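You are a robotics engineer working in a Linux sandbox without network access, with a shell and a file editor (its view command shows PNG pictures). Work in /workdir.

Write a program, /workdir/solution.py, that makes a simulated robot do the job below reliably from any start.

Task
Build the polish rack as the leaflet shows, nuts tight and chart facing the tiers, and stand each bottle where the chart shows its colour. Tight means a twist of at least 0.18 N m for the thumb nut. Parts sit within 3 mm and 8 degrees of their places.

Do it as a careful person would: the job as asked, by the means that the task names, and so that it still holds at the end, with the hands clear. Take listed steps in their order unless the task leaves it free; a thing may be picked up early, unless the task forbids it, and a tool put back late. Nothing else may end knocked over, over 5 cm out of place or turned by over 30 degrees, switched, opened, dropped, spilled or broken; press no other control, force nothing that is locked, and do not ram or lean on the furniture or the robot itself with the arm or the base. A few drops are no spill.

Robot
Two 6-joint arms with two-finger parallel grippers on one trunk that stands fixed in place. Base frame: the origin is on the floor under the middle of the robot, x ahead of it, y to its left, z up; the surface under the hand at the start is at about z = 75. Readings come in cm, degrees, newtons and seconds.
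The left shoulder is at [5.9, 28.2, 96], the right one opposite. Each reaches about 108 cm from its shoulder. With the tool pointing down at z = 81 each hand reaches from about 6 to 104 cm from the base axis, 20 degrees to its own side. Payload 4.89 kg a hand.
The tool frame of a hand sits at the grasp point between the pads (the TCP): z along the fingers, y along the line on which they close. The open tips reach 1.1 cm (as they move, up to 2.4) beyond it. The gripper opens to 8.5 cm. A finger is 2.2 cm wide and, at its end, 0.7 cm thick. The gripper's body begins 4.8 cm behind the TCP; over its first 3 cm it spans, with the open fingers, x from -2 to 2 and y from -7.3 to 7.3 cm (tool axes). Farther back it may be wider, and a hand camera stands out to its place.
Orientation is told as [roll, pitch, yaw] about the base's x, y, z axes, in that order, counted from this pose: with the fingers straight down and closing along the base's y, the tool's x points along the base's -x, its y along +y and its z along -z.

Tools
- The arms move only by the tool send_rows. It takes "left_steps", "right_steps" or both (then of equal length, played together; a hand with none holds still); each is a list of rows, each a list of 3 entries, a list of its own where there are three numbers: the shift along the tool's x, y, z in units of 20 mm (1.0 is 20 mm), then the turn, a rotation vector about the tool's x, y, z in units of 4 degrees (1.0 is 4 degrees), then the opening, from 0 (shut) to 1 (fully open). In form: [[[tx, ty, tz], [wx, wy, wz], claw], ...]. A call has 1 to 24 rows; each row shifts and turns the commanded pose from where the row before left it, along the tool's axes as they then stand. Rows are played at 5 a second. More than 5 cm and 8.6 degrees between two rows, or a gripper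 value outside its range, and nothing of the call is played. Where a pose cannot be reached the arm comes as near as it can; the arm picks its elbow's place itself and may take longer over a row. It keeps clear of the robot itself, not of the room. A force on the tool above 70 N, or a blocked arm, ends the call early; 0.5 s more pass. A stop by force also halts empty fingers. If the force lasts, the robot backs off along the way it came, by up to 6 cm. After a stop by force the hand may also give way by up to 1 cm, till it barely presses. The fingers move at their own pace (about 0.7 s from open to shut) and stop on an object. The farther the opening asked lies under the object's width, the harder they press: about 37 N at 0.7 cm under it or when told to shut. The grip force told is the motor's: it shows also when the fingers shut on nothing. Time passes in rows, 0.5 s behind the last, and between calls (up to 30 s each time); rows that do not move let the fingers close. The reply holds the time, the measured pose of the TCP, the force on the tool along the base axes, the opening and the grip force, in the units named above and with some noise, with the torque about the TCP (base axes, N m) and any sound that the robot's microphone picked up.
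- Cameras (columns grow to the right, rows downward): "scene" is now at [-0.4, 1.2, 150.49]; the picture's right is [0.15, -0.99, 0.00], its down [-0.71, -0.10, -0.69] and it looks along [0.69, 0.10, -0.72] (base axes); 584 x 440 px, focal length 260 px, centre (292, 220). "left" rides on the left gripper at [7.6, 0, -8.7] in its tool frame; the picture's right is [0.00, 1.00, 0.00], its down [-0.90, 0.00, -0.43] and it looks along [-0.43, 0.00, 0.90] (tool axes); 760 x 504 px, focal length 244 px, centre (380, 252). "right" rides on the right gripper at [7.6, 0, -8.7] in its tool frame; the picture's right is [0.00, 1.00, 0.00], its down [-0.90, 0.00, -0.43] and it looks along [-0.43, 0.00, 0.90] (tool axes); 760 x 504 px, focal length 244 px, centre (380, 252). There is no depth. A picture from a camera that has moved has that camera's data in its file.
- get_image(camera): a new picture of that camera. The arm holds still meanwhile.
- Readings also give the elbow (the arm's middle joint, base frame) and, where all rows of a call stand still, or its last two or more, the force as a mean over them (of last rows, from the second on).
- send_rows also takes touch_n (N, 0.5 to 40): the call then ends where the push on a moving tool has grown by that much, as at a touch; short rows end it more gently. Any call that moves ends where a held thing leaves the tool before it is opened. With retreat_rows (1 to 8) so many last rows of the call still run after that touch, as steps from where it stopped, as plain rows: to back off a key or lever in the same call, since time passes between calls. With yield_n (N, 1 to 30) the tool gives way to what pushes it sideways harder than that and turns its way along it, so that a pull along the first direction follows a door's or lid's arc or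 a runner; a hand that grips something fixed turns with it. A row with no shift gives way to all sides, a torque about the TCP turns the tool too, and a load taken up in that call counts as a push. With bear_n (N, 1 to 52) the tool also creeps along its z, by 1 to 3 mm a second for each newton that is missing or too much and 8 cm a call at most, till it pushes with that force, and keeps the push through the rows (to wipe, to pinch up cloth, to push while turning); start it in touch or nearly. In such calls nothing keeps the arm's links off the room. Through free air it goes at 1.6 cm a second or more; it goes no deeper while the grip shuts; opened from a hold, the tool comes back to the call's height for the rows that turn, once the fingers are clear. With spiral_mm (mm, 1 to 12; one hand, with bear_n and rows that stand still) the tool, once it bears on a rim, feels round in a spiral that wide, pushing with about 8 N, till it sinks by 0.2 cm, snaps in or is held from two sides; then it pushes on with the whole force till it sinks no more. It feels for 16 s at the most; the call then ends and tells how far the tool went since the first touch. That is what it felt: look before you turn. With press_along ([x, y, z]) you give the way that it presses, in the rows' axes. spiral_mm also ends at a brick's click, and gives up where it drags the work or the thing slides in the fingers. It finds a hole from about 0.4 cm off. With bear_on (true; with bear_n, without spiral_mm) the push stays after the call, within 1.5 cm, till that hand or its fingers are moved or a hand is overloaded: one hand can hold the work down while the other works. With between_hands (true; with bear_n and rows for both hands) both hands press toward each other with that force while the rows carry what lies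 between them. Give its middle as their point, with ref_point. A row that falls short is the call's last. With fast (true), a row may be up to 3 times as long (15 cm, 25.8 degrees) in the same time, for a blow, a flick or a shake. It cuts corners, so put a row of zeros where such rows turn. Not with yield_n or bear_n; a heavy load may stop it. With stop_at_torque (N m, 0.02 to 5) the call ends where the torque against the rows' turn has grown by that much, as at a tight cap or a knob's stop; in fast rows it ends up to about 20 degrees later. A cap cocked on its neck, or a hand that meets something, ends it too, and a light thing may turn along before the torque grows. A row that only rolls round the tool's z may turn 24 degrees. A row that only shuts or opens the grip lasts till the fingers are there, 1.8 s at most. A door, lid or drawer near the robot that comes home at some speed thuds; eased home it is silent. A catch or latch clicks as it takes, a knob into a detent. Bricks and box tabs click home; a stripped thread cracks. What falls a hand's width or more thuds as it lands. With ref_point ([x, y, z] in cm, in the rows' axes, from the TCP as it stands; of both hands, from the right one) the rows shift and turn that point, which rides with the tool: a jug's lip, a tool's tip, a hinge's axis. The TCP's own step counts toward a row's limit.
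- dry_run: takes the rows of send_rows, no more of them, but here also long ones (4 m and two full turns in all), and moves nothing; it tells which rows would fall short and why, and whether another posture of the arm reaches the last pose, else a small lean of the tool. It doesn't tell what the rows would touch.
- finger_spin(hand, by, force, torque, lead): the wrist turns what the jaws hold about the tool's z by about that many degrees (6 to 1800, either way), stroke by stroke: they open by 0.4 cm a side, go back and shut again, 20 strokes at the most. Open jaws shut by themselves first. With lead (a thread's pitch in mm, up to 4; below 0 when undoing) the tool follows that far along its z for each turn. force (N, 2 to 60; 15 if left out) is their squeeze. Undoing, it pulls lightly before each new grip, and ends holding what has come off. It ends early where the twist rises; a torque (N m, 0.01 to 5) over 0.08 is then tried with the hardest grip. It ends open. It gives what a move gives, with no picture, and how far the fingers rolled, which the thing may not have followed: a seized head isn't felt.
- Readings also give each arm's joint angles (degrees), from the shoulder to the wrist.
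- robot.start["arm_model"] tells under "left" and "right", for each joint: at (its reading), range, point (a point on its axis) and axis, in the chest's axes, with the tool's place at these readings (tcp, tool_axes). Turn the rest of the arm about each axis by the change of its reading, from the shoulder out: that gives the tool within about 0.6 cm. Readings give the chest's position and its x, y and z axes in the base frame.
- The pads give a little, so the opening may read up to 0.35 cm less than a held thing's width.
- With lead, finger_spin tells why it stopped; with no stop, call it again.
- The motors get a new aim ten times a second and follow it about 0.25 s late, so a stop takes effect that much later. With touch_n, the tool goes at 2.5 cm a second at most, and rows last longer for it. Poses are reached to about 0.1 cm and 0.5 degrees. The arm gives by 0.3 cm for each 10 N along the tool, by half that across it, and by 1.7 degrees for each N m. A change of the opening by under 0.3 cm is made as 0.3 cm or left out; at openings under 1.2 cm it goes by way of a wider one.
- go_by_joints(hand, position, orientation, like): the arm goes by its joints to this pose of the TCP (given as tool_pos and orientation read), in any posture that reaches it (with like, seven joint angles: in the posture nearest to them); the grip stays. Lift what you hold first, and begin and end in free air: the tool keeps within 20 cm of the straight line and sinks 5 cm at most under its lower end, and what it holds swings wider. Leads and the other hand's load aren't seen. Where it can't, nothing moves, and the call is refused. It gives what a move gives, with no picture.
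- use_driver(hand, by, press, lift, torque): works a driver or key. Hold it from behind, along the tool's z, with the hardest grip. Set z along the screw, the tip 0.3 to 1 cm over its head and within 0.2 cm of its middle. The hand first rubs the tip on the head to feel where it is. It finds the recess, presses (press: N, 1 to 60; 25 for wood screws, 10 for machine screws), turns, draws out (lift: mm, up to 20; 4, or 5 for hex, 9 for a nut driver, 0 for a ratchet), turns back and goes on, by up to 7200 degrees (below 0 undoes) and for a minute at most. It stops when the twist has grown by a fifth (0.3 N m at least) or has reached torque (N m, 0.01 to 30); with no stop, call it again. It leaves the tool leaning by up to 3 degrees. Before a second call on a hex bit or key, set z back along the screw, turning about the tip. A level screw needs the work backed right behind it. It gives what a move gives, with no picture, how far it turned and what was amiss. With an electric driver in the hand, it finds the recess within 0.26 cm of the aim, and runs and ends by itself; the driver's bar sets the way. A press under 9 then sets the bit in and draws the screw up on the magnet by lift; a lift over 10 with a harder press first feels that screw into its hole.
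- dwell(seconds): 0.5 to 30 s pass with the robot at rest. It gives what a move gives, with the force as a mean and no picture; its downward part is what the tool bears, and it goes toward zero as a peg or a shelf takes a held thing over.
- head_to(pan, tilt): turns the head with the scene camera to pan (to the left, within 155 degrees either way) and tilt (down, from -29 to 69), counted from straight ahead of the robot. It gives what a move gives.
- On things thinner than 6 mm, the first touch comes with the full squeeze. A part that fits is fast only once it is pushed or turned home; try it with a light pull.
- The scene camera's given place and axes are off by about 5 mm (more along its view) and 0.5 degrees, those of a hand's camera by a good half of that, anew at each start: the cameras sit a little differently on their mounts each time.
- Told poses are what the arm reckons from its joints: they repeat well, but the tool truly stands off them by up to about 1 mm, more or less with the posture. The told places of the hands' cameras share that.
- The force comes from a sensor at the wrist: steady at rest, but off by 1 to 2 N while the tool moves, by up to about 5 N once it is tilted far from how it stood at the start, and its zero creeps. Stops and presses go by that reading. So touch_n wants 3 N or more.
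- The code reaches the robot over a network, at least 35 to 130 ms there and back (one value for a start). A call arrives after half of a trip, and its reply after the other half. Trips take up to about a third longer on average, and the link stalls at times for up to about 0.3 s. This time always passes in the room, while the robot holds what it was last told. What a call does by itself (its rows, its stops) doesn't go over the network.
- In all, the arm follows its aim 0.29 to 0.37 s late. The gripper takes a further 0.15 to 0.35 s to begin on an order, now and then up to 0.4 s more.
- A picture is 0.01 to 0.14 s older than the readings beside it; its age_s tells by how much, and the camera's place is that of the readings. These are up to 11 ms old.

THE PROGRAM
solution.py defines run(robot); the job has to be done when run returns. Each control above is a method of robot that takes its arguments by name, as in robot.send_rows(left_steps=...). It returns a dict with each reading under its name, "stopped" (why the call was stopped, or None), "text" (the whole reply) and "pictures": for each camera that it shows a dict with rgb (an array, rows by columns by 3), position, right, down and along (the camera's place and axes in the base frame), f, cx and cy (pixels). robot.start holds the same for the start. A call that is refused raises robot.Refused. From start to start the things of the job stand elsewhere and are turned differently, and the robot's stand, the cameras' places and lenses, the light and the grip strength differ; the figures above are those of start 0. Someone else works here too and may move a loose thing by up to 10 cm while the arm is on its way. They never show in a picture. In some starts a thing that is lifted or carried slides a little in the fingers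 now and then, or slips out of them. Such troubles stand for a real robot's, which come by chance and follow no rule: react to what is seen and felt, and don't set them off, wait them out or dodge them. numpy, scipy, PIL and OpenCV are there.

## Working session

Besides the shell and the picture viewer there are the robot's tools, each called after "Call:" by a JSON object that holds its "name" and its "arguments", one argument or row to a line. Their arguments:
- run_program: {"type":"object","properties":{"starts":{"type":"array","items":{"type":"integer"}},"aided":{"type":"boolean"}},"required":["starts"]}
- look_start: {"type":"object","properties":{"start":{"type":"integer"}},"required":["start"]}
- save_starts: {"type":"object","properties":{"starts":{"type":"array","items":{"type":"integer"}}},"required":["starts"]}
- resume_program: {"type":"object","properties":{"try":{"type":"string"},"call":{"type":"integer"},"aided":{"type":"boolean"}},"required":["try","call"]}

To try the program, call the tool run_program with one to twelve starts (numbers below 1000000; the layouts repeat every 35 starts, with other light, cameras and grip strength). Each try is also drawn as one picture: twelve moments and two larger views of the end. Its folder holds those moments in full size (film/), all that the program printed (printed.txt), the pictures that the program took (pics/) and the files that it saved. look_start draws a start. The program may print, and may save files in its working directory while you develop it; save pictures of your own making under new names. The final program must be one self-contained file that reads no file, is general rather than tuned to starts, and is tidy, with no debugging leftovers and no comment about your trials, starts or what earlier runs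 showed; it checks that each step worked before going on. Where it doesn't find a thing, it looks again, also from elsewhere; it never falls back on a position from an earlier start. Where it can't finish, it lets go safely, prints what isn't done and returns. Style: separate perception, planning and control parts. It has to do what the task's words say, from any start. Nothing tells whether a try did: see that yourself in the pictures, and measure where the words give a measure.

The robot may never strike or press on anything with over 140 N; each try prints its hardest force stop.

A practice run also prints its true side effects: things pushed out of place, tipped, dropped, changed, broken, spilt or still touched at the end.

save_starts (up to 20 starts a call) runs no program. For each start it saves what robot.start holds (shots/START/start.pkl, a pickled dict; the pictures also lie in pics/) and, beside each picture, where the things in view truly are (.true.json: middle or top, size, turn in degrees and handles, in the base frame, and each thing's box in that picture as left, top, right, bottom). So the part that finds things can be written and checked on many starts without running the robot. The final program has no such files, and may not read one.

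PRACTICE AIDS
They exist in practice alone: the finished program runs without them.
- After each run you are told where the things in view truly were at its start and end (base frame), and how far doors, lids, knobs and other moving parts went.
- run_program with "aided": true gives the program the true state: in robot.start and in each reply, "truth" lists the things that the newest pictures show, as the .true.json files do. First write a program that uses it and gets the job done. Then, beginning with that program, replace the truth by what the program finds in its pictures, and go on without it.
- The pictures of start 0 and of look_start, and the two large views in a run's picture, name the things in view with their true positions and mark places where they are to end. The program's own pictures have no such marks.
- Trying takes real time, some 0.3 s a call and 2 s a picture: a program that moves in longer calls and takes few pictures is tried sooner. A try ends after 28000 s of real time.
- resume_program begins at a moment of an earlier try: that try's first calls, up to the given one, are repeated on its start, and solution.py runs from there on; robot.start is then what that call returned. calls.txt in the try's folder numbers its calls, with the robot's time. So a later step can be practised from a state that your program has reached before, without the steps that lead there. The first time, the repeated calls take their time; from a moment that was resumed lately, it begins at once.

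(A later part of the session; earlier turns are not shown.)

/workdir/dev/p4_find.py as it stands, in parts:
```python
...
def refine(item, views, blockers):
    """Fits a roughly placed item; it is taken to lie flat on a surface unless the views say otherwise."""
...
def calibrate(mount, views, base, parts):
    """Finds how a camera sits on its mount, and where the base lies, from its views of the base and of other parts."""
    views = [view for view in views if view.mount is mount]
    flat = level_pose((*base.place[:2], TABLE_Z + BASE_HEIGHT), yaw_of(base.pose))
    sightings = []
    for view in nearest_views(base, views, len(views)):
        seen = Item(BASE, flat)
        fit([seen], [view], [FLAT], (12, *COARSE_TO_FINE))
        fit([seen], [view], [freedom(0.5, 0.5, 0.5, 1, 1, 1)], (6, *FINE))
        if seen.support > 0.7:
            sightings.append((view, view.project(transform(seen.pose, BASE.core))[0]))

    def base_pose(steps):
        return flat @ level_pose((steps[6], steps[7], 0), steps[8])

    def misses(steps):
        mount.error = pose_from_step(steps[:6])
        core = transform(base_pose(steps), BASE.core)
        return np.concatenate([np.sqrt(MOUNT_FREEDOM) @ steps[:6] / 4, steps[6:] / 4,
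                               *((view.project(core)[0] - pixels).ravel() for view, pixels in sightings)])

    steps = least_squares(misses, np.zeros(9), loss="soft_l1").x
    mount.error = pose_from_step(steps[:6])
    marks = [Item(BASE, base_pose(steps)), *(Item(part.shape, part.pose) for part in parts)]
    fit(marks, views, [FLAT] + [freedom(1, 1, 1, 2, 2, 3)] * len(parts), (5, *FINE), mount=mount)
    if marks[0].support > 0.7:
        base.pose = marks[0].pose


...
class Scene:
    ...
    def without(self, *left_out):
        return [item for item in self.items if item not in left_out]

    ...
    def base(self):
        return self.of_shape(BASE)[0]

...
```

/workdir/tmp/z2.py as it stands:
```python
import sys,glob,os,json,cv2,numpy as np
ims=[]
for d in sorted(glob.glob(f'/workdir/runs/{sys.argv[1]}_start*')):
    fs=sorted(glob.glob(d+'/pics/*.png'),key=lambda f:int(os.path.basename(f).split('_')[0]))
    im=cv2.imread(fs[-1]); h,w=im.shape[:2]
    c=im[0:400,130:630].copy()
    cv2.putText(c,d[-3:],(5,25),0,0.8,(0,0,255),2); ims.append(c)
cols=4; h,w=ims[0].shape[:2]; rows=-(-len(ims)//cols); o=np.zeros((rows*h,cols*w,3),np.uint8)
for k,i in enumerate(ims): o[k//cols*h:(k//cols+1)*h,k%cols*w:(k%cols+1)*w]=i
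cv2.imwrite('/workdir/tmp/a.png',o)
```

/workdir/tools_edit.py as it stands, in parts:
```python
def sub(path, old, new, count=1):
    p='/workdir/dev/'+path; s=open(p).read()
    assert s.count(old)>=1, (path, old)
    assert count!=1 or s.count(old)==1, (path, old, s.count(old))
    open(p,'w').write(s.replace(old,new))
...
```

```bash
cat /tmp/bash_jobs.1000/9e74c87a1a42/stdout; echo; cd /workdir; md5sum solution.py; awk 'length>120' solution.py | wc -l; rm -rf /tmp/dev_028; cp -r dev /tmp/dev_028; cp solution.py /tmp/solution_028.py
```

```text
2713 solution.py
210 0.04 0.07 tier |217 0.03 0.08 bottle |219 0.10 0.12 side |226 0.08 0.15 tier |233 0.04 z 76.86 0.15 tier |235 0.03 0.11 tier |281 0.17 0.23 side |283 0.04 0.11 tier |285 0.18 0.18 tier |292 0.05 0.10 bottle |294 0.13 0.20 bottle |297 0.08 0.12 side |300 0.06 0.13 bottle |302 0.04 0.12 bottle |308 0.11 0.12 chart |310 0.04 0.15 side |312 0.05 0.16 bottle |314 0.03 0.05 tier |216 0.10 0.11 bottle |218 0.04 0.08 tier |221 0.09 0.19 bottle |229 0.07 0.09 side |234 0.06 0.09 tier |237 0.07 0.20 chart |282 0.07 z 76.59 0.23 tier |284 0.11 0.19 tier |290 0.09 0.18 bottle |293 0.08 0.12 bottle |295 0.09 0.13 bottle |298 0.05 0.13 bottle |301 0.04 0.10 bottle |306 0.03 0.15 side |309 0.11 0.15 bottle |311 0.14 0.14 base |332 0.11 0.11 base |
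9fbbe385b5d18beced1e525a98cb7576  solution.py
0
```

```bash
cd /workdir; grep -n "def track_rack" -A20 dev/p4_find.py | cut -d- -f2-; grep "^    base" runs/023_start233/log.txt | cut -c1-100; grep -h "^    base" runs/02[0-5]_start*/log.txt | awk '{print $4}' | sort | uniq -c; sed -n '/def survey/,/def face_rack/p' dev/p7_job.py | sed -n 16,24p
```

```text
674:    def track_rack(self, views):
        """Fits the rack near where it was; returns whether it is there."""
        rack = self.rack()
        fit([rack], views, [freedom(z=0.1, roll=0.02, pitch=0.02)], blockers=self.without(*self.frame))
        if rack.support > 0.5:
            self.put_rack(rack.pose)
        return rack.support > 0.5

    def find_rack(self, views, area):
        """Looks for the rack anywhere in the area; returns whether it is found."""
        shape, yaws = self.rack().shape, HALF_TURN - 90 + yaw_of(self.base.pose)
        rests = [(shift(z=TABLE_Z + BASE_HEIGHT), yaws if len(self.frame) == 1 else FULL_TURN)]
        for rack in find_parts(shape, rests, 1, views, area, []):
            self.put_rack(rack.pose)
            return True
        return False


    base [64.47, 0.03, 76.86] [-0.33, -0.29, -0.13] s=0.78
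      2 76.59]
      3 76.61]
     46 76.6]
      1 76.86]
            views += self.look_around(arm, scene.base.place, self.SURVEY_LOOKOUTS)
        area = Area(scene.base.place, 26, 54)
        balance_colours(views, Area(scene.base.place, 6, 6, step=0.1).samples(scene.base.place[2]), BASE_TONE)
        for shapes in ((TIER, CHART), (TIER, CHART, SIDE, BOTTLE, NUT)):
            for arm in self.arms:
                calibrate(arm.mount, views, scene.base, scene.without(scene.base))
            for item in scene.items:
                refine(item, views, scene.items)
            scene.find_lacking(views, area, shapes)
```

```bash
cd /workdir; python3 - <<'E'
from tools_edit import sub
sub('p4_find.py','''    if marks[0].support > 0.7:
        base.pose = marks[0].pose
''','''    base.pose = marks[0].pose if marks[0].support > 0.6 else flat
''')
sub('p7_job.py','''            for item in scene.items:
                refine(item, views, scene.items)
            scene.find_lacking''','''            for item in scene.without(scene.base):
                refine(item, views, scene.items)
            scene.find_lacking''')
E
./build.sh
python3 tmp/w10.py 0 1.2 > tmp/a.txt 2>&1 & python3 tmp/w10.py 1 1.2 > tmp/b.txt 2>&1; wait; cat tmp/a.txt tmp/b.txt | sed 's/  */ /g; s/base //; s/worst //; s/z 76.6[01] //' | cut -c1-200 | tr '\n' '|'; tmp/fk.sh 33 1 | cut -c1-200 | tail -2; md5sum solution.py; awk 'length>120' solution.py | wc -l; rm -rf /tmp/dev_028; cp -r dev /tmp/dev_028; cp solution.py /tmp/solution_028.py
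```

```text
2712 solution.py
Still running in the background as job /tmp/bash_jobs.1000/8bf802fbcc9e (pid 13378).
```

```bash
cat /tmp/bash_jobs.1000/8bf802fbcc9e/stdout; cd /workdir; python3 - <<'E'
import cv2
im=cv2.imread('/workdir/tmp/end027.png'); cv2.imwrite('/workdir/tmp/a.png',cv2.resize(im,None,fx=0.6,fy=0.6,interpolation=cv2.INTER_AREA))
E
```

```text
2712 solution.py
210 0.05 0.07 tier |217 0.04 0.08 bottle |219 0.07 0.12 side |226 0.07 0.15 tier |233 0.13 0.15 tier |235 0.03 0.11 tier |281 0.19 0.23 side |283 0.05 0.11 tier |285 0.12 0.18 tier |292 0.05 0.09 side |294 0.10 0.20 bottle |297 0.10 0.12 side |300 0.08 0.13 bottle |302 0.05 0.12 bottle |308 0.07 0.12 chart |310 0.02 0.15 side |312 0.07 0.13 bottle |314 0.04 0.05 tier |216 0.08 0.11 bottle |218 0.06 0.08 tier |221 0.13 0.19 bottle |229 0.07 0.09 side |234 0.07 0.09 tier |237 0.17 0.20 chart |282 0.08 0.22 tier |284 0.08 0.19 tier |290 0.11 0.18 bottle |293 0.12 0.12 base |295 0.10 0.13 bottle |298 0.08 0.13 bottle |301 0.04 0.14 bottle |306 0.06 0.15 side |309 0.14 0.15 bottle |311 0.17 0.17 base |332 0.05 0.11 tier |L33 |A nut is tightened to 0.32 N m. |A nut is tightened to 0.32 N m. |OK | 753s 15s
L1 | r:purple 76>0@57,21 l45 |A nut is tightened to 0.32 N m. |A nut is tightened to 0.32 N m. | r:blue 93>90@65,-32 l0 | r:blue 90>0@69,-17 l45 | r:yellow 55>0@64,-12 l45 |OK | 869s 24s
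b06489d3edc32d72c6e0f8ebf33e11f9  solution.py
0
```

View /workdir/tmp/a.png

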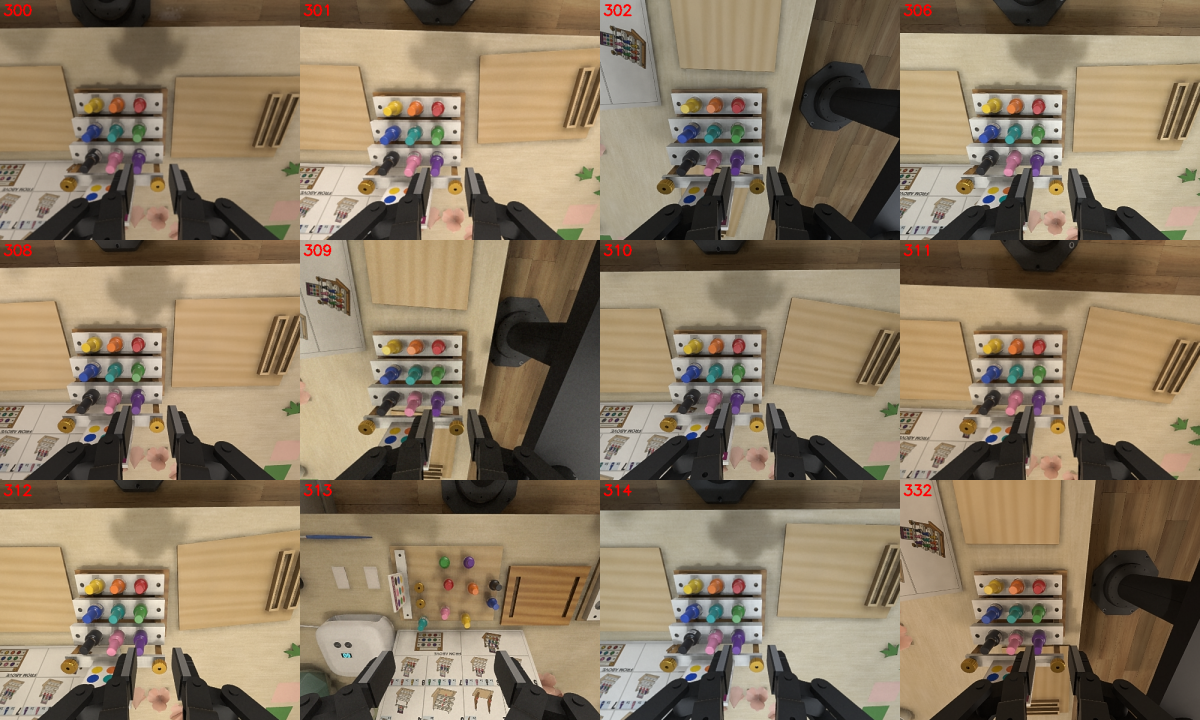

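```bash
cd /workdir; python3 -c "
print([(s,s%35) for s in (1048,2207,3391,4620,5113,6754,7089,8426,9301,10577,11862)])"
```

```text
[(1048, 33), (2207, 2), (3391, 31), (4620, 0), (5113, 3), (6754, 34), (7089, 19), (8426, 26), (9301, 26), (10577, 7), (11862, 32)]
```

Call:
{"name": "run_program", "arguments": {
  "starts": [313,1048,2207,3391,4620,5113,6754,7089,8426,9301,10577,11862]
}}

```text
start 313: the program ran to its end; ended at 881 s after 432 calls; force stops 0; side effects: none; picture: runs/028_start313/film.png
truly, at the start (base frame, cm): slotted rack base middle [54.5, 10.0, 75.8], turned -90.0 degrees; stepped side middle [51.5, 51.7, 84.4], turned -90.0 degrees; stepped side middle [51.5, 47.2, 84.4], turned -90.0 degrees; bottle tier middle [57.9, 42.1, 76.9], turned -175.0 degrees; bottle tier middle [51.5, 34.0, 76.9], turned 0.0 degrees; bottle tier middle [51.5, 26.7, 76.9], turned 1.0 degrees; gel polish bottle middle [50.3, -17.9, 79.5], turned 66.0 degrees; gel polish bottle middle [51.4, -11.2, 79.5], turned 126.0 degrees; gel polish bottle middle [60.6, -12.7, 79.5], turned 61.0 degrees; gel polish bottle middle [44.9, -18.9, 79.5], turned -74.0 degrees; gel polish bottle middle [61.5, -25.7, 79.5], turned -142.0 degrees; gel polish bottle middle [55.3, -5.5, 79.5], turned -79.0 degrees; gel polish bottle middle [44.9, -12.7, 79.5], turned -86.0 degrees; gel polish bottle middle [58.1, -18.9, 79.5], turned -74.0 degrees; gel polish bottle middle [50.4, -5.5, 79.5], turned 14.0 degrees; colour chart middle [51.5, -30.7, 81.1], turned -180.0 degrees
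truly, at the end (base frame, cm): slotted rack base middle [54.5, 10.0, 75.8], turned -90.0 degrees; stepped side middle [54.6, 18.3, 83.6], turned -91.0 degrees; stepped side middle [54.5, 1.7, 83.6], turned -91.0 degrees; bottle tier middle [57.8, 10.0, 85.6], turned -90.0 degrees; bottle tier middle [53.2, 10.0, 82.4], turned 90.0 degrees; bottle tier middle [48.6, 10.1, 79.2], turned 90.0 degrees; gel polish bottle middle [48.6, 14.7, 82.4], turned 66.0 degrees; gel polish bottle middle [48.6, 10.0, 82.4], turned 125.0 degrees; gel polish bottle middle [48.5, 5.5, 82.4], turned 60.0 degrees; gel polish bottle middle [53.3, 14.6, 85.6], turned -75.0 degrees; gel polish bottle middle [53.1, 10.1, 85.6], turned -143.0 degrees; gel polish bottle middle [53.2, 5.5, 85.6], turned -95.0 degrees; gel polish bottle middle [57.8, 14.5, 88.8], turned -86.0 degrees; gel polish bottle middle [57.8, 10.0, 88.8], turned -75.0 degrees; gel polish bottle middle [57.8, 5.4, 88.8], turned 14.0 degrees; colour chart middle [61.5, 9.9, 94.8], turned -91.0 degrees
A nut is tightened to 0.28 N m.
A nut is tightened to 0.29 N m.
The rack is built and all bottles stand in their places.

start 1048: the program ran to its end; ended at 894 s after 450 calls; force stops 0; side effects: none; picture: runs/028_start1048/film.png
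truly, at the start (base frame, cm): slotted rack base middle [54.5, 10.0, 75.8], turned -90.0 degrees; stepped side middle [51.5, 51.7, 84.4], turned -90.0 degrees; stepped side middle [51.5, 47.2, 84.4], turned -90.0 degrees; bottle tier middle [57.9, 42.1, 76.9], turned -175.0 degrees; bottle tier middle [51.5, 34.0, 76.9], turned 0.0 degrees; bottle tier middle [51.5, 26.7, 76.9], turned 1.0 degrees; gel polish bottle middle [50.3, -17.9, 79.5], turned 66.0 degrees; gel polish bottle middle [51.4, -11.2, 79.5], turned 126.0 degrees; gel polish bottle middle [60.6, -12.7, 79.5], turned 61.0 degrees; gel polish bottle middle [44.9, -18.9, 79.5], turned -74.0 degrees; gel polish bottle middle [61.5, -25.7, 79.5], turned -142.0 degrees; gel polish bottle middle [55.3, -5.5, 79.5], turned -79.0 degrees; gel polish bottle middle [44.9, -12.7, 79.5], turned -86.0 degrees; gel polish bottle middle [58.1, -18.9, 79.5], turned -74.0 degrees; gel polish bottle middle [50.4, -5.5, 79.5], turned 14.0 degrees; colour chart middle [51.5, -30.7, 81.1], turned 180.0 degrees
truly, at the end (base frame, cm): slotted rack base middle [54.4, 10.0, 75.8], turned -90.0 degrees; stepped side middle [54.5, 18.3, 83.6], turned -91.0 degrees; stepped side middle [54.4, 1.7, 83.6], turned -90.0 degrees; bottle tier middle [57.7, 10.0, 85.6], turned 90.0 degrees; bottle tier middle [53.1, 10.1, 82.4], turned 90.0 degrees; bottle tier middle [48.5, 10.1, 79.2], turned 90.0 degrees; gel polish bottle middle [48.5, 14.7, 82.4], turned 66.0 degrees; gel polish bottle middle [48.5, 10.1, 82.4], turned 125.0 degrees; gel polish bottle middle [48.5, 5.5, 82.4], turned 60.0 degrees; gel polish bottle middle [53.1, 14.6, 85.6], turned -78.0 degrees; gel polish bottle middle [53.1, 10.1, 85.6], turned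 -142.0 degrees; gel polish bottle middle [53.0, 5.6, 85.6], turned -95.0 degrees; gel polish bottle middle [57.7, 14.7, 88.8], turned -86.0 degrees; gel polish bottle middle [57.7, 10.1, 88.8], turned -75.0 degrees; gel polish bottle middle [57.7, 5.4, 88.8], turned 13.0 degrees; colour chart middle [61.4, 9.9, 94.8], turned -90.0 degrees
middle tier: the tier has slipped out of the fingers
A nut is tightened to 0.28 N m.
A nut is tightened to 0.29 N m.
The rack is built and all bottles stand in their places.

start 2207: the program ran to its end; ended at 952 s after 467 calls; force stops 0; side effects: none; picture: runs/028_start2207/film.png
truly, at the start (base frame, cm): slotted rack base middle [69.5, 5.0, 75.8], turned -90.0 degrees; stepped side middle [63.7, 46.3, 84.4], turned -87.0 degrees; stepped side middle [63.9, 41.8, 84.4], turned -87.0 degrees; bottle tier middle [64.2, 35.9, 76.9], turned 2.0 degrees; bottle tier middle [64.6, 28.6, 76.9], turned 3.0 degrees; bottle tier middle [71.4, 21.2, 76.9], turned 178.0 degrees; gel polish bottle middle [56.8, -30.4, 79.5], turned -49.0 degrees; gel polish bottle middle [49.3, -13.9, 76.4], turned 72.0 degrees; gel polish bottle middle [73.1, -17.7, 79.5], turned -86.0 degrees; gel polish bottle middle [63.1, -23.9, 79.5], turned 78.0 degrees; gel polish bottle middle [71.8, -11.8, 79.5], turned -136.0 degrees; gel polish bottle middle [66.5, -17.7, 79.5], turned -98.0 degrees; gel polish bottle middle [59.9, -17.7, 79.5], turned -86.0 degrees; gel polish bottle middle [74.3, -25.2, 79.5], turned 119.0 degrees; gel polish bottle middle [65.1, -11.4, 79.5], turned 147.0 degrees; colour chart middle [66.5, -35.7, 81.1], turned 180.0 degrees
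truly, at the end (base frame, cm): slotted rack base middle [69.6, 5.0, 75.8], turned -90.0 degrees; stepped side middle [69.6, 13.3, 83.6], turned -90.0 degrees; stepped side middle [69.6, -3.3, 83.6], turned -90.0 degrees; bottle tier middle [72.8, 5.0, 85.6], turned -90.0 degrees; bottle tier middle [68.2, 5.0, 82.4], turned -90.0 degrees; bottle tier middle [63.6, 5.0, 79.2], turned -90.0 degrees; gel polish bottle middle [63.7, 9.5, 82.4], turned -49.0 degrees; gel polish bottle middle [63.7, 5.0, 82.4], turned -92.0 degrees; gel polish bottle middle [63.6, 0.4, 82.4], turned -86.0 degrees; gel polish bottle middle [68.2, 9.7, 85.6], turned 78.0 degrees; gel polish bottle middle [68.2, 5.0, 85.6], turned -136.0 degrees; gel polish bottle middle [68.2, 0.4, 85.6], turned -98.0 degrees; gel polish bottle middle [72.8, 9.6, 88.8], turned -86.0 degrees; gel polish bottle middle [72.8, 5.0, 88.8], turned 119.0 degrees; gel polish bottle middle [72.9, 0.3, 88.8], turned 146.0 degrees; colour chart middle [76.5, 4.9, 94.8], turned -89.0 degrees
A nut is tightened to 0.28 N m.
A nut is tightened to 0.35 N m.
The rack is built and all bottles stand in their places.

start 3391: the program ran to its end; ended at 988 s after 487 calls; force stops 0; side effects: none; picture: runs/028_start3391/film.png
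truly, at the start (base frame, cm): slotted rack base middle [61.3, 1.0, 75.8], turned -88.0 degrees; stepped side middle [60.6, 43.2, 84.4], turned -97.0 degrees; stepped side middle [60.1, 38.8, 84.4], turned -97.0 degrees; bottle tier middle [59.4, 32.9, 76.9], turned -8.0 degrees; bottle tier middle [58.6, 25.6, 76.9], turned -7.0 degrees; bottle tier middle [57.7, 18.4, 76.9], turned -6.0 degrees; gel polish bottle middle [67.4, -26.8, 79.5], turned -34.0 degrees; gel polish bottle middle [54.6, -14.2, 79.5], turned 35.0 degrees; gel polish bottle middle [70.1, -20.1, 79.5], turned 133.0 degrees; gel polish bottle middle [53.4, -29.5, 79.5], turned -105.0 degrees; gel polish bottle middle [75.3, -28.8, 78.5], turned 88.0 degrees; gel polish bottle middle [61.5, -22.7, 79.5], turned -98.0 degrees; gel polish bottle middle [45.1, -17.9, 76.3], turned -75.0 degrees; gel polish bottle middle [67.0, -35.9, 79.5], turned 83.0 degrees; gel polish bottle middle [62.1, -14.5, 79.5], turned 40.0 degrees; colour chart middle [61.5, -40.7, 81.1], turned 180.0 degrees
truly, at the end (base frame, cm): slotted rack base middle [61.3, 1.0, 75.8], turned -88.0 degrees; stepped side middle [61.1, 9.3, 83.6], turned -88.0 degrees; stepped side middle [61.7, -7.3, 83.6], turned -88.0 degrees; bottle tier middle [64.6, 1.2, 85.6], turned -88.0 degrees; bottle tier middle [60.0, 1.0, 82.4], turned -88.0 degrees; bottle tier middle [55.4, 0.8, 79.2], turned -88.0 degrees; gel polish bottle middle [55.2, 5.4, 82.4], turned -32.0 degrees; gel polish bottle middle [55.4, 0.9, 82.4], turned 38.0 degrees; gel polish bottle middle [55.6, -3.8, 82.4], turned 135.0 degrees; gel polish bottle middle [59.9, 5.6, 85.6], turned -103.0 degrees; gel polish bottle middle [60.0, 1.0, 85.6], turned 118.0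 degrees; gel polish bottle middle [60.2, -3.6, 85.6], turned -96.0 degrees; gel polish bottle middle [64.5, 5.8, 88.8], turned 145.0 degrees; gel polish bottle middle [64.7, 1.3, 88.8], turned 85.0 degrees; gel polish bottle middle [64.8, -3.4, 88.8], turned 27.0 degrees; colour chart middle [68.3, 1.2, 94.8], turned -88.0 degrees
left nut: the fingers did not shut on the nut
A nut is tightened to 0.30 N m.
A nut is tightened to 0.32 N m.
The rack is built and all bottles stand in their places.

start 4620: the program ran to its end; ended at 1070 s after 527 calls; force stops 0; side effects: none; picture: runs/028_start4620/film.png
truly, at the start (base frame, cm): slotted rack base middle [62.8, 10.5, 75.8], turned -91.0 degrees; stepped side middle [67.0, 53.1, 84.4], turned -94.0 degrees; stepped side middle [66.7, 48.6, 84.4], turned -94.0 degrees; bottle tier middle [66.3, 42.7, 76.9], turned -5.0 degrees; bottle tier middle [65.8, 35.4, 76.9], turned -4.0 degrees; bottle tier middle [65.3, 28.1, 76.9], turned -3.0 degrees; gel polish bottle middle [57.9, -24.7, 79.5], turned -156.0 degrees; gel polish bottle middle [56.4, -7.5, 79.5], turned -132.0 degrees; gel polish bottle middle [71.6, -11.2, 79.5], turned -141.0 degrees; gel polish bottle middle [57.2, -18.5, 79.5], turned -172.0 degrees; gel polish bottle middle [69.5, -4.9, 79.5], turned -23.0 degrees; gel polish bottle middle [61.5, -12.7, 79.5], turned -98.0 degrees; gel polish bottle middle [52.4, -12.9, 79.5], turned 59.0 degrees; gel polish bottle middle [68.1, -18.9, 79.5], turned -74.0 degrees; gel polish bottle middle [61.5, -6.5, 79.5], turned -110.0 degrees; colour chart middle [61.5, -30.7, 81.1], turned 180.0 degrees
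truly, at the end (base frame, cm): slotted rack base middle [62.7, 10.5, 75.8], turned -92.0 degrees; stepped side middle [63.0, 18.8, 83.6], turned -92.0 degrees; stepped side middle [62.5, 2.2, 83.6], turned -92.0 degrees; bottle tier middle [66.0, 10.4, 85.6], turned 88.0 degrees; bottle tier middle [61.4, 10.6, 82.4], turned 88.0 degrees; bottle tier middle [56.8, 10.7, 79.2], turned 88.0 degrees; gel polish bottle middle [56.9, 15.2, 82.4], turned -152.0 degrees; gel polish bottle middle [56.8, 10.7, 82.4], turned -134.0 degrees; gel polish bottle middle [56.6, 6.1, 82.4], turned -142.0 degrees; gel polish bottle middle [61.5, 15.1, 85.6], turned -172.0 degrees; gel polish bottle middle [61.4, 10.6, 85.6], turned -70.0 degrees; gel polish bottle middle [61.3, 5.9, 85.6], turned -101.0 degrees; gel polish bottle middle [66.1, 15.0, 88.8], turned 56.0 degrees; gel polish bottle middle [65.9, 10.4, 88.8], turned -76.0 degrees; gel polish bottle middle [65.9, 5.8, 88.8], turned -111.0 degrees; colour chart middle [69.6, 10.2, 94.8], turned -92.0 degrees
A nut is tightened to 0.29 N m.
A nut is tightened to 0.25 N m.
The rack is built and all bottles stand in their places.

start 5113: the program ran to its end; ended at 1140 s after 571 calls; force stops 0; side effects: none; picture: runs/028_start5113/film.png
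truly, at the start (base frame, cm): slotted rack base middle [53.7, 1.0, 75.8], turned 1.0 degrees; stepped side middle [54.6, 42.0, 84.4], turned -88.0 degrees; stepped side middle [54.7, 37.5, 84.4], turned -88.0 degrees; bottle tier middle [57.7, 32.6, 76.9], turned -173.0 degrees; bottle tier middle [55.1, 24.3, 76.9], turned 2.0 degrees; bottle tier middle [65.4, 15.4, 76.9], turned 168.0 degrees; gel polish bottle middle [65.9, -33.9, 79.5], turned -150.0 degrees; gel polish bottle middle [50.1, -9.1, 77.2], turned -12.0 degrees; gel polish bottle middle [60.9, -22.4, 79.5], turned -19.0 degrees; gel polish bottle middle [49.9, -28.9, 79.5], turned -74.0 degrees; gel polish bottle middle [64.2, -14.0, 79.5], turned 167.0 degrees; gel polish bottle middle [55.9, -23.9, 79.5], turned 91.0 degrees; gel polish bottle middle [40.1, -24.4, 76.3], turned 96.0 degrees; gel polish bottle middle [64.7, -27.8, 79.5], turned -115.0 degrees; gel polish bottle middle [58.0, -14.8, 79.5], turned -19.0 degrees; colour chart middle [56.5, -40.7, 81.1], turned -180.0 degrees
truly, at the end (base frame, cm): slotted rack base middle [53.8, 0.9, 75.8], turned 0.0 degrees; stepped side middle [45.5, 0.9, 83.6], turned 0.0 degrees; stepped side middle [62.1, 1.0, 83.6], turned 0.0 degrees; bottle tier middle [53.8, 4.2, 85.6], turned 0.0 degrees; bottle tier middle [53.8, -0.4, 82.4], turned 0.0 degrees; bottle tier middle [53.8, -5.0, 79.2], turned -180.0 degrees; gel polish bottle middle [49.2, -4.9, 82.4], turned 120.0 degrees; gel polish bottle middle [53.8, -5.0, 82.4], turned 148.0 degrees; gel polish bottle middle [58.4, -5.0, 82.4], turned 71.0 degrees; gel polish bottle middle [49.2, -0.5, 85.6], turned 16.0 degrees; gel polish bottle middle [53.8, -0.5, 85.6], turned -102.0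 degrees; gel polish bottle middle [58.4, -0.4, 85.6], turned -178.0 degrees; gel polish bottle middle [49.3, 4.2, 88.8], turned 84.0 degrees; gel polish bottle middle [53.8, 4.1, 88.8], turned -32.0 degrees; gel polish bottle middle [58.5, 4.1, 88.8], turned -108.0 degrees; colour chart middle [53.8, 7.8, 94.8], turned 0.0 degrees
A nut is tightened to 0.27 N m.
A nut is tightened to 0.27 N m.
red bottle: the red bottle has slipped out of the fingers
red bottle: the red bottle is not where it was
red bottle: there is no way to take the red bottle
red bottle: the red bottle has slipped out of the fingers
The rack is built and all bottles stand in their places.

start 6754: the program ran to its end; ended at 947 s after 473 calls; force stops 0; side effects: none; picture: runs/028_start6754/film.png
truly, at the start (base frame, cm): slotted rack base middle [64.5, 10.0, 75.8], turned -90.0 degrees; stepped side middle [57.7, 52.8, 84.4], turned -91.0 degrees; stepped side middle [57.6, 48.3, 84.4], turned -91.0 degrees; bottle tier middle [65.4, 42.5, 76.9], turned -171.0 degrees; bottle tier middle [57.3, 35.1, 76.9], turned -1.0 degrees; bottle tier middle [57.2, 27.8, 76.9], turned 0.0 degrees; gel polish bottle middle [65.4, -24.3, 79.5], turned 92.0 degrees; gel polish bottle middle [66.7, -5.2, 79.5], turned 9.0 degrees; gel polish bottle middle [71.9, -12.4, 79.5], turned -55.0 degrees; gel polish bottle middle [54.9, -18.9, 79.5], turned -74.0 degrees; gel polish bottle middle [75.2, -4.1, 78.5], turned -3.0 degrees; gel polish bottle middle [55.3, -13.2, 79.5], turned 167.0 degrees; gel polish bottle middle [51.2, -6.9, 79.5], turned 2.0 degrees; gel polish bottle middle [71.3, -18.7, 79.5], turned -39.0 degrees; gel polish bottle middle [56.3, -5.8, 79.5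], turned -69.0 degrees; colour chart middle [61.5, -30.7, 81.1], turned 180.0 degrees
truly, at the end (base frame, cm): slotted rack base middle [64.5, 9.9, 75.8], turned -90.0 degrees; stepped side middle [64.5, 18.1, 83.6], turned -90.0 degrees; stepped side middle [64.5, 1.6, 83.6], turned -90.0 degrees; bottle tier middle [67.7, 9.8, 85.6], turned 90.0 degrees; bottle tier middle [63.1, 9.8, 82.4], turned -90.0 degrees; bottle tier middle [58.6, 9.8, 79.2], turned -90.0 degrees; gel polish bottle middle [58.5, 14.4, 82.4], turned 92.0 degrees; gel polish bottle middle [58.5, 9.7, 82.4], turned -36.0 degrees; gel polish bottle middle [58.6, 5.1, 82.4], turned -55.0 degrees; gel polish bottle middle [63.2, 14.4, 85.6], turned -74.0 degrees; gel polish bottle middle [63.2, 9.8, 85.6], turned -4.0 degrees; gel polish bottle middle [63.1, 5.1, 85.6], turned 170.0 degrees; gel polish bottle middle [67.7, 14.3, 88.8], turned 2.0 degrees; gel polish bottle middle [67.7, 9.7, 88.8], turned -38.0 degrees; gel polish bottle middle [67.8, 5.1, 88.8], turned -69.0 degrees; colour chart middle [71.4, 9.8, 94.8], turned -90.0 degrees
A nut is tightened to 0.30 N m.
A nut is tightened to 0.30 N m.
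The rack is built and all bottles stand in their places.

start 7089: the program ran to its end; ended at 917 s after 448 calls; force stops 0; side effects: none; picture: runs/028_start7089/film.png
truly, at the start (base frame, cm): slotted rack base middle [64.4, -5.9, 75.8], turned 10.0 degrees; stepped side middle [69.9, 37.1, 84.4], turned -96.0 degrees; stepped side middle [69.5, 32.6, 84.4], turned -96.0 degrees; bottle tier middle [68.8, 26.8, 76.9], turned -7.0 degrees; bottle tier middle [68.1, 19.5, 76.9], turned -6.0 degrees; bottle tier middle [59.3, 10.3, 76.9], turned 168.0 degrees; gel polish bottle middle [67.6, -33.5, 79.5], turned 147.0 degrees; gel polish bottle middle [57.3, -20.3, 79.5], turned -7.0 degrees; gel polish bottle middle [73.1, -27.7, 79.5], turned -86.0 degrees; gel polish bottle middle [59.1, -32.8, 79.5], turned -160.0 degrees; gel polish bottle middle [73.1, -19.6, 79.5], turned 4.0 degrees; gel polish bottle middle [66.5, -27.7, 79.5], turned -98.0 degrees; gel polish bottle middle [56.1, -27.6, 79.5], turned -141.0 degrees; gel polish bottle middle [75.1, -38.1, 79.5], turned -25.0 degrees; gel polish bottle middle [66.5, -21.5, 79.5], turned -110.0 degrees; colour chart middle [66.5, -45.7, 81.1], turned 180.0 degrees
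truly, at the end (base frame, cm): slotted rack base middle [64.5, -5.9, 75.8], turned 9.0 degrees; stepped side middle [56.3, -7.3, 83.6], turned 9.0 degrees; stepped side middle [72.7, -4.6, 83.6], turned 9.0 degrees; bottle tier middle [64.0, -2.8, 85.6], turned 9.0 degrees; bottle tier middle [64.8, -7.3, 82.4], turned 9.0 degrees; bottle tier middle [65.5, -11.9, 79.2], turned -171.0 degrees; gel polish bottle middle [60.9, -12.6, 82.4], turned 67.0 degrees; gel polish bottle middle [65.5, -11.8, 82.4], turned -88.0 degrees; gel polish bottle middle [70.0, -11.1, 82.4], turned 14.0 degrees; gel polish bottle middle [60.2, -8.0, 85.6], turned -60.0 degrees; gel polish bottle middle [64.8, -7.3, 85.6], turned 103.0 degrees; gel polish bottle middle [69.4, -6.5, 85.6], turned 1.0 degrees; gel polish bottle middle [59.4, -3.5, 88.8], turned 138.0 degrees; gel polish bottle middle [64.1, -2.7, 88.8], turned 74.0 degrees; gel polish bottle middle [68.5, -2.0, 88.8], turned 173.0 degrees; colour chart middle [63.4, 0.8, 94.8], turned 9.0 degrees
A nut is tightened to 0.28 N m.
A nut is tightened to 0.34 N m.
The rack is built and all bottles stand in their places.

start 8426: the program ran to its end; ended at 1059 s after 516 calls; force stops 0; side effects: none; picture: runs/028_start8426/film.png
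truly, at the start (base frame, cm): slotted rack base middle [63.4, 5.3, 75.8], turned -90.0 degrees; stepped side middle [59.6, 46.7, 84.4], turned -88.0 degrees; stepped side middle [59.8, 42.2, 84.4], turned -88.0 degrees; bottle tier middle [60.0, 36.3, 76.9], turned 1.0 degrees; bottle tier middle [60.2, 29.0, 76.9], turned 2.0 degrees; bottle tier middle [62.6, 21.8, 76.9], turned -171.0 degrees; gel polish bottle middle [70.4, -30.0, 79.5], turned 174.0 degrees; gel polish bottle middle [44.2, -30.4, 76.3], turned -99.0 degrees; gel polish bottle middle [66.7, -18.5, 79.5], turned 43.0 degrees; gel polish bottle middle [55.9, -24.7, 79.5], turned -155.0 degrees; gel polish bottle middle [71.4, -12.2, 79.5], turned -47.0 degrees; gel polish bottle middle [61.5, -17.7, 79.5], turned -98.0 degrees; gel polish bottle middle [54.9, -17.7, 79.5], turned -86.0 degrees; gel polish bottle middle [65.4, -24.2, 79.5], turned 4.0 degrees; gel polish bottle middle [60.6, -12.0, 79.5], turned 48.0 degrees; colour chart middle [61.5, -35.7, 81.1], turned 180.0 degrees
truly, at the end (base frame, cm): slotted rack base middle [63.3, 5.3, 75.8], turned -91.0 degrees; stepped side middle [63.4, 13.5, 83.6], turned -91.0 degrees; stepped side middle [63.2, -3.0, 83.6], turned -91.0 degrees; bottle tier middle [66.6, 5.3, 85.6], turned 89.0 degrees; bottle tier middle [62.0, 5.3, 82.4], turned 89.0 degrees; bottle tier middle [57.4, 5.3, 79.2], turned -91.0 degrees; gel polish bottle middle [57.4, 9.9, 82.4], turned 173.0 degrees; gel polish bottle middle [57.4, 5.3, 82.4], turned 112.0 degrees; gel polish bottle middle [57.3, 0.8, 82.4], turned 38.0 degrees; gel polish bottle middle [62.1, 9.9, 85.6], turned -156.0 degrees; gel polish bottle middle [62.0, 5.3, 85.6], turned -17.0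 degrees; gel polish bottle middle [61.9, 0.6, 85.6], turned -99.0 degrees; gel polish bottle middle [66.7, 9.8, 88.8], turned -87.0 degrees; gel polish bottle middle [66.6, 5.3, 88.8], turned 4.0 degrees; gel polish bottle middle [66.6, 0.7, 88.8], turned 48.0 degrees; colour chart middle [70.2, 5.1, 94.8], turned -90.0 degrees
middle tier: the tier has slipped out of the fingers
A nut is tightened to 0.31 N m.
A nut is tightened to 0.32 N m.
The rack is built and all bottles stand in their places.

start 9301: the program ran to its end; ended at 941 s after 477 calls; force stops 0; side effects: none; picture: runs/028_start9301/film.png
truly, at the start (base frame, cm): slotted rack base middle [63.4, 5.3, 75.8], turned -90.0 degrees; stepped side middle [59.6, 46.7, 84.4], turned -88.0 degrees; stepped side middle [59.8, 42.2, 84.4], turned -88.0 degrees; bottle tier middle [60.0, 36.3, 76.9], turned 1.0 degrees; bottle tier middle [60.2, 29.0, 76.9], turned 2.0 degrees; bottle tier middle [62.6, 21.8, 76.9], turned -171.0 degrees; gel polish bottle middle [70.4, -30.0, 79.5], turned 174.0 degrees; gel polish bottle middle [44.2, -30.4, 76.3], turned -99.0 degrees; gel polish bottle middle [66.7, -18.5, 79.5], turned 43.0 degrees; gel polish bottle middle [55.9, -24.7, 79.5], turned -155.0 degrees; gel polish bottle middle [71.4, -12.2, 79.5], turned -47.0 degrees; gel polish bottle middle [61.5, -17.7, 79.5], turned -98.0 degrees; gel polish bottle middle [54.9, -17.7, 79.5], turned -86.0 degrees; gel polish bottle middle [65.4, -24.2, 79.5], turned 4.0 degrees; gel polish bottle middle [60.6, -12.0, 79.5], turned 48.0 degrees; colour chart middle [61.5, -35.7, 81.1], turned 180.0 degrees
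truly, at the end (base frame, cm): slotted rack base middle [63.4, 5.2, 75.8], turned -90.0 degrees; stepped side middle [63.4, 13.6, 83.6], turned -90.0 degrees; stepped side middle [63.5, -3.1, 83.6], turned -90.0 degrees; bottle tier middle [66.7, 5.2, 85.6], turned -90.0 degrees; bottle tier middle [62.1, 5.3, 82.4], turned 90.0 degrees; bottle tier middle [57.5, 5.2, 79.2], turned -90.0 degrees; gel polish bottle middle [57.6, 9.9, 82.4], turned 174.0 degrees; gel polish bottle middle [57.5, 5.2, 82.4], turned 112.0 degrees; gel polish bottle middle [57.5, 0.6, 82.4], turned 43.0 degrees; gel polish bottle middle [62.1, 9.8, 85.6], turned -155.0 degrees; gel polish bottle middle [62.0, 5.2, 85.6], turned -17.0 degrees; gel polish bottle middle [62.2, 0.6, 85.6], turned -98.0 degrees; gel polish bottle middle [66.7, 9.8, 88.8], turned -85.0 degrees; gel polish bottle middle [66.7, 5.2, 88.8], turned 5.0 degrees; gel polish bottle middle [66.8, 0.7, 88.8], turned 49.0 degrees; colour chart middle [70.4, 5.2, 94.8], turned -90.0 degrees
middle tier: the fingers met something on their way to the tier
A nut is tightened to 0.30 N m.
A nut is tightened to 0.27 N m.
The rack is built and all bottles stand in their places.

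start 10577: the program ran to its end; ended at 1096 s after 567 calls; force stops 0; side effects: none; picture: runs/028_start10577/film.png
truly, at the start (base frame, cm): slotted rack base middle [64.4, -0.2, 75.8], turned -13.0 degrees; stepped side middle [66.5, 41.7, 84.4], turned -90.0 degrees; stepped side middle [66.5, 37.2, 84.4], turned -90.0 degrees; bottle tier middle [64.1, 32.0, 76.9], turned 5.0 degrees; bottle tier middle [66.5, 24.0, 76.9], turned 0.0 degrees; bottle tier middle [66.5, 16.7, 76.9], turned 1.0 degrees; gel polish bottle middle [66.5, -28.9, 79.5], turned -110.0 degrees; gel polish bottle middle [74.5, -15.9, 79.5], turned -52.0 degrees; gel polish bottle middle [65.8, -23.3, 79.5], turned 129.0 degrees; gel polish bottle middle [59.9, -28.9, 79.5], turned -74.0 degrees; gel polish bottle middle [76.6, -35.0, 79.5], turned 17.0 degrees; gel polish bottle middle [60.0, -22.3, 79.5], turned 159.0 degrees; gel polish bottle middle [59.2, -16.9, 79.5], turned -72.0 degrees; gel polish bottle middle [74.6, -28.3, 79.5], turned -53.0 degrees; gel polish bottle middle [67.5, -17.2, 79.5], turned 51.0 degrees; colour chart middle [66.5, -40.7, 81.1], turned -180.0 degrees
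truly, at the end (base frame, cm): slotted rack base middle [64.4, -0.3, 75.8], turned -14.0 degrees; stepped side middle [56.3, 1.7, 83.6], turned -14.0 degrees; stepped side middle [72.4, -2.3, 83.6], turned -14.0 degrees; bottle tier middle [65.1, 2.8, 85.6], turned -14.0 degrees; bottle tier middle [64.0, -1.7, 82.4], turned -14.0 degrees; bottle tier middle [62.9, -6.1, 79.2], turned -14.0 degrees; gel polish bottle middle [58.5, -5.0, 82.4], turned -33.0 degrees; gel polish bottle middle [62.9, -6.1, 82.4], turned 24.0 degrees; gel polish bottle middle [67.3, -7.2, 82.4], turned -155.0 degrees; gel polish bottle middle [59.5, -0.6, 85.6], turned 2.0 degrees; gel polish bottle middle [63.9, -1.7, 85.6], turned 89.0 degrees; gel polish bottle middle [68.4, -2.8, 85.6], turned -125.0 degrees; gel polish bottle middle [60.6, 3.9, 88.8], turned 3.0 degrees; gel polish bottle middle [65.1, 2.8, 88.8], turned 20.0 degrees; gel polish bottle middle [69.6, 1.7, 88.8], turned 127.0 degrees; colour chart middle [66.1, 6.3, 94.8], turned -14.0 degrees
A nut is tightened to 0.22 N m.
A nut is tightened to 0.24 N m.
teal bottle: the teal bottle has not stayed in its place
The rack is built and all bottles stand in their places.

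start 11862: the program ran to its end; ended at 1027 s after 517 calls; force stops 0; side effects: none; picture: runs/028_start11862/film.png
truly, at the start (base frame, cm): slotted rack base middle [69.5, 0.0, 75.8], turned -90.0 degrees; stepped side middle [63.5, 41.6, 84.4], turned -84.0 degrees; stepped side middle [63.9, 37.2, 84.4], turned -84.0 degrees; bottle tier middle [64.5, 31.3, 76.9], turned 5.0 degrees; bottle tier middle [65.3, 24.0, 76.9], turned 6.0 degrees; bottle tier middle [66.0, 16.8, 76.9], turned 7.0 degrees; gel polish bottle middle [68.6, -29.3, 79.5], turned 23.0 degrees; gel polish bottle middle [59.9, -16.5, 79.5], turned -98.0 degrees; gel polish bottle middle [75.2, -23.9, 79.5], turned -61.0 degrees; gel polish bottle middle [57.0, -32.1, 79.5], turned 142.0 degrees; gel polish bottle middle [80.3, -15.7, 77.9], turned -72.0 degrees; gel polish bottle middle [66.5, -22.7, 79.5], turned -98.0 degrees; gel polish bottle middle [56.4, -21.7, 79.5], turned 85.0 degrees; gel polish bottle middle [75.5, -35.2, 79.5], turned -9.0 degrees; gel polish bottle middle [49.3, -27.3, 76.3], turned -90.0 degrees; colour chart middle [66.5, -40.7, 81.1], turned 180.0 degrees
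truly, at the end (base frame, cm): slotted rack base middle [69.6, 0.0, 75.8], turned -90.0 degrees; stepped side middle [69.6, 8.3, 83.6], turned -90.0 degrees; stepped side middle [69.6, -8.3, 83.6], turned -90.0 degrees; bottle tier middle [72.8, 0.0, 85.6], turned -90.0 degrees; bottle tier middle [68.2, 0.0, 82.4], turned -90.0 degrees; bottle tier middle [63.6, 0.0, 79.2], turned -90.0 degrees; gel polish bottle middle [63.7, 4.6, 82.4], turned 23.0 degrees; gel polish bottle middle [63.7, -0.1, 82.4], turned -101.0 degrees; gel polish bottle middle [63.7, -4.5, 82.4], turned -62.0 degrees; gel polish bottle middle [68.2, 4.5, 85.6], turned 145.0 degrees; gel polish bottle middle [68.3, 0.1, 85.6], turned -27.0 degrees; gel polish bottle middle [68.3, -4.7, 85.6], turned -100.0 degrees; gel polish bottle middle [72.8, 4.6, 88.8], turned 81.0 degrees; gel polish bottle middle [72.7, 0.0, 88.8], turned -10.0 degrees; gel polish bottle middle [72.9, -4.7, 88.8], turned 83.0 degrees; colour chart middle [76.5, -0.1, 94.8], turned -90.0 degrees
left side: the side has slipped out of the fingers
middle tier: the fingers met something on their way to the tier
A nut is tightened to 0.27 N m.
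A nut is tightened to 0.32 N m.
orange bottle: the orange bottle has slipped out of the fingers
The rack is built and all bottles stand in their places.
```

```bash
cd /workdir; md5sum solution.py runs/028_start*/solution.py | awk '{print $1}' | uniq -c; grep -c "slipped out" runs/028_start*/printed.txt | tr '\n' ' '; sed -i 's/d\[-3:\]/d.split("start")[-1]/' tmp/z2.py; python3 tmp/z2.py 028; python3 - <<'E'
import cv2
im=cv2.imread('/workdir/tmp/a.png'); cv2.imwrite('/workdir/tmp/a.png',cv2.resize(im,None,fx=0.75,fy=0.75,interpolation=cv2.INTER_AREA))
E
```

```text
     13 b06489d3edc32d72c6e0f8ebf33e11f9
runs/028_start1048/printed.txt:1 runs/028_start10577/printed.txt:0 runs/028_start11862/printed.txt:2 runs/028_start2207/printed.txt:0 runs/028_start313/printed.txt:0 runs/028_start3391/printed.txt:0 runs/028_start4620/printed.txt:0 runs/028_start5113/printed.txt:2 runs/028_start6754/printed.txt:0 runs/028_start7089/printed.txt:0 runs/028_start8426/printed.txt:1 runs/028_start9301/printed.txt:0 
```

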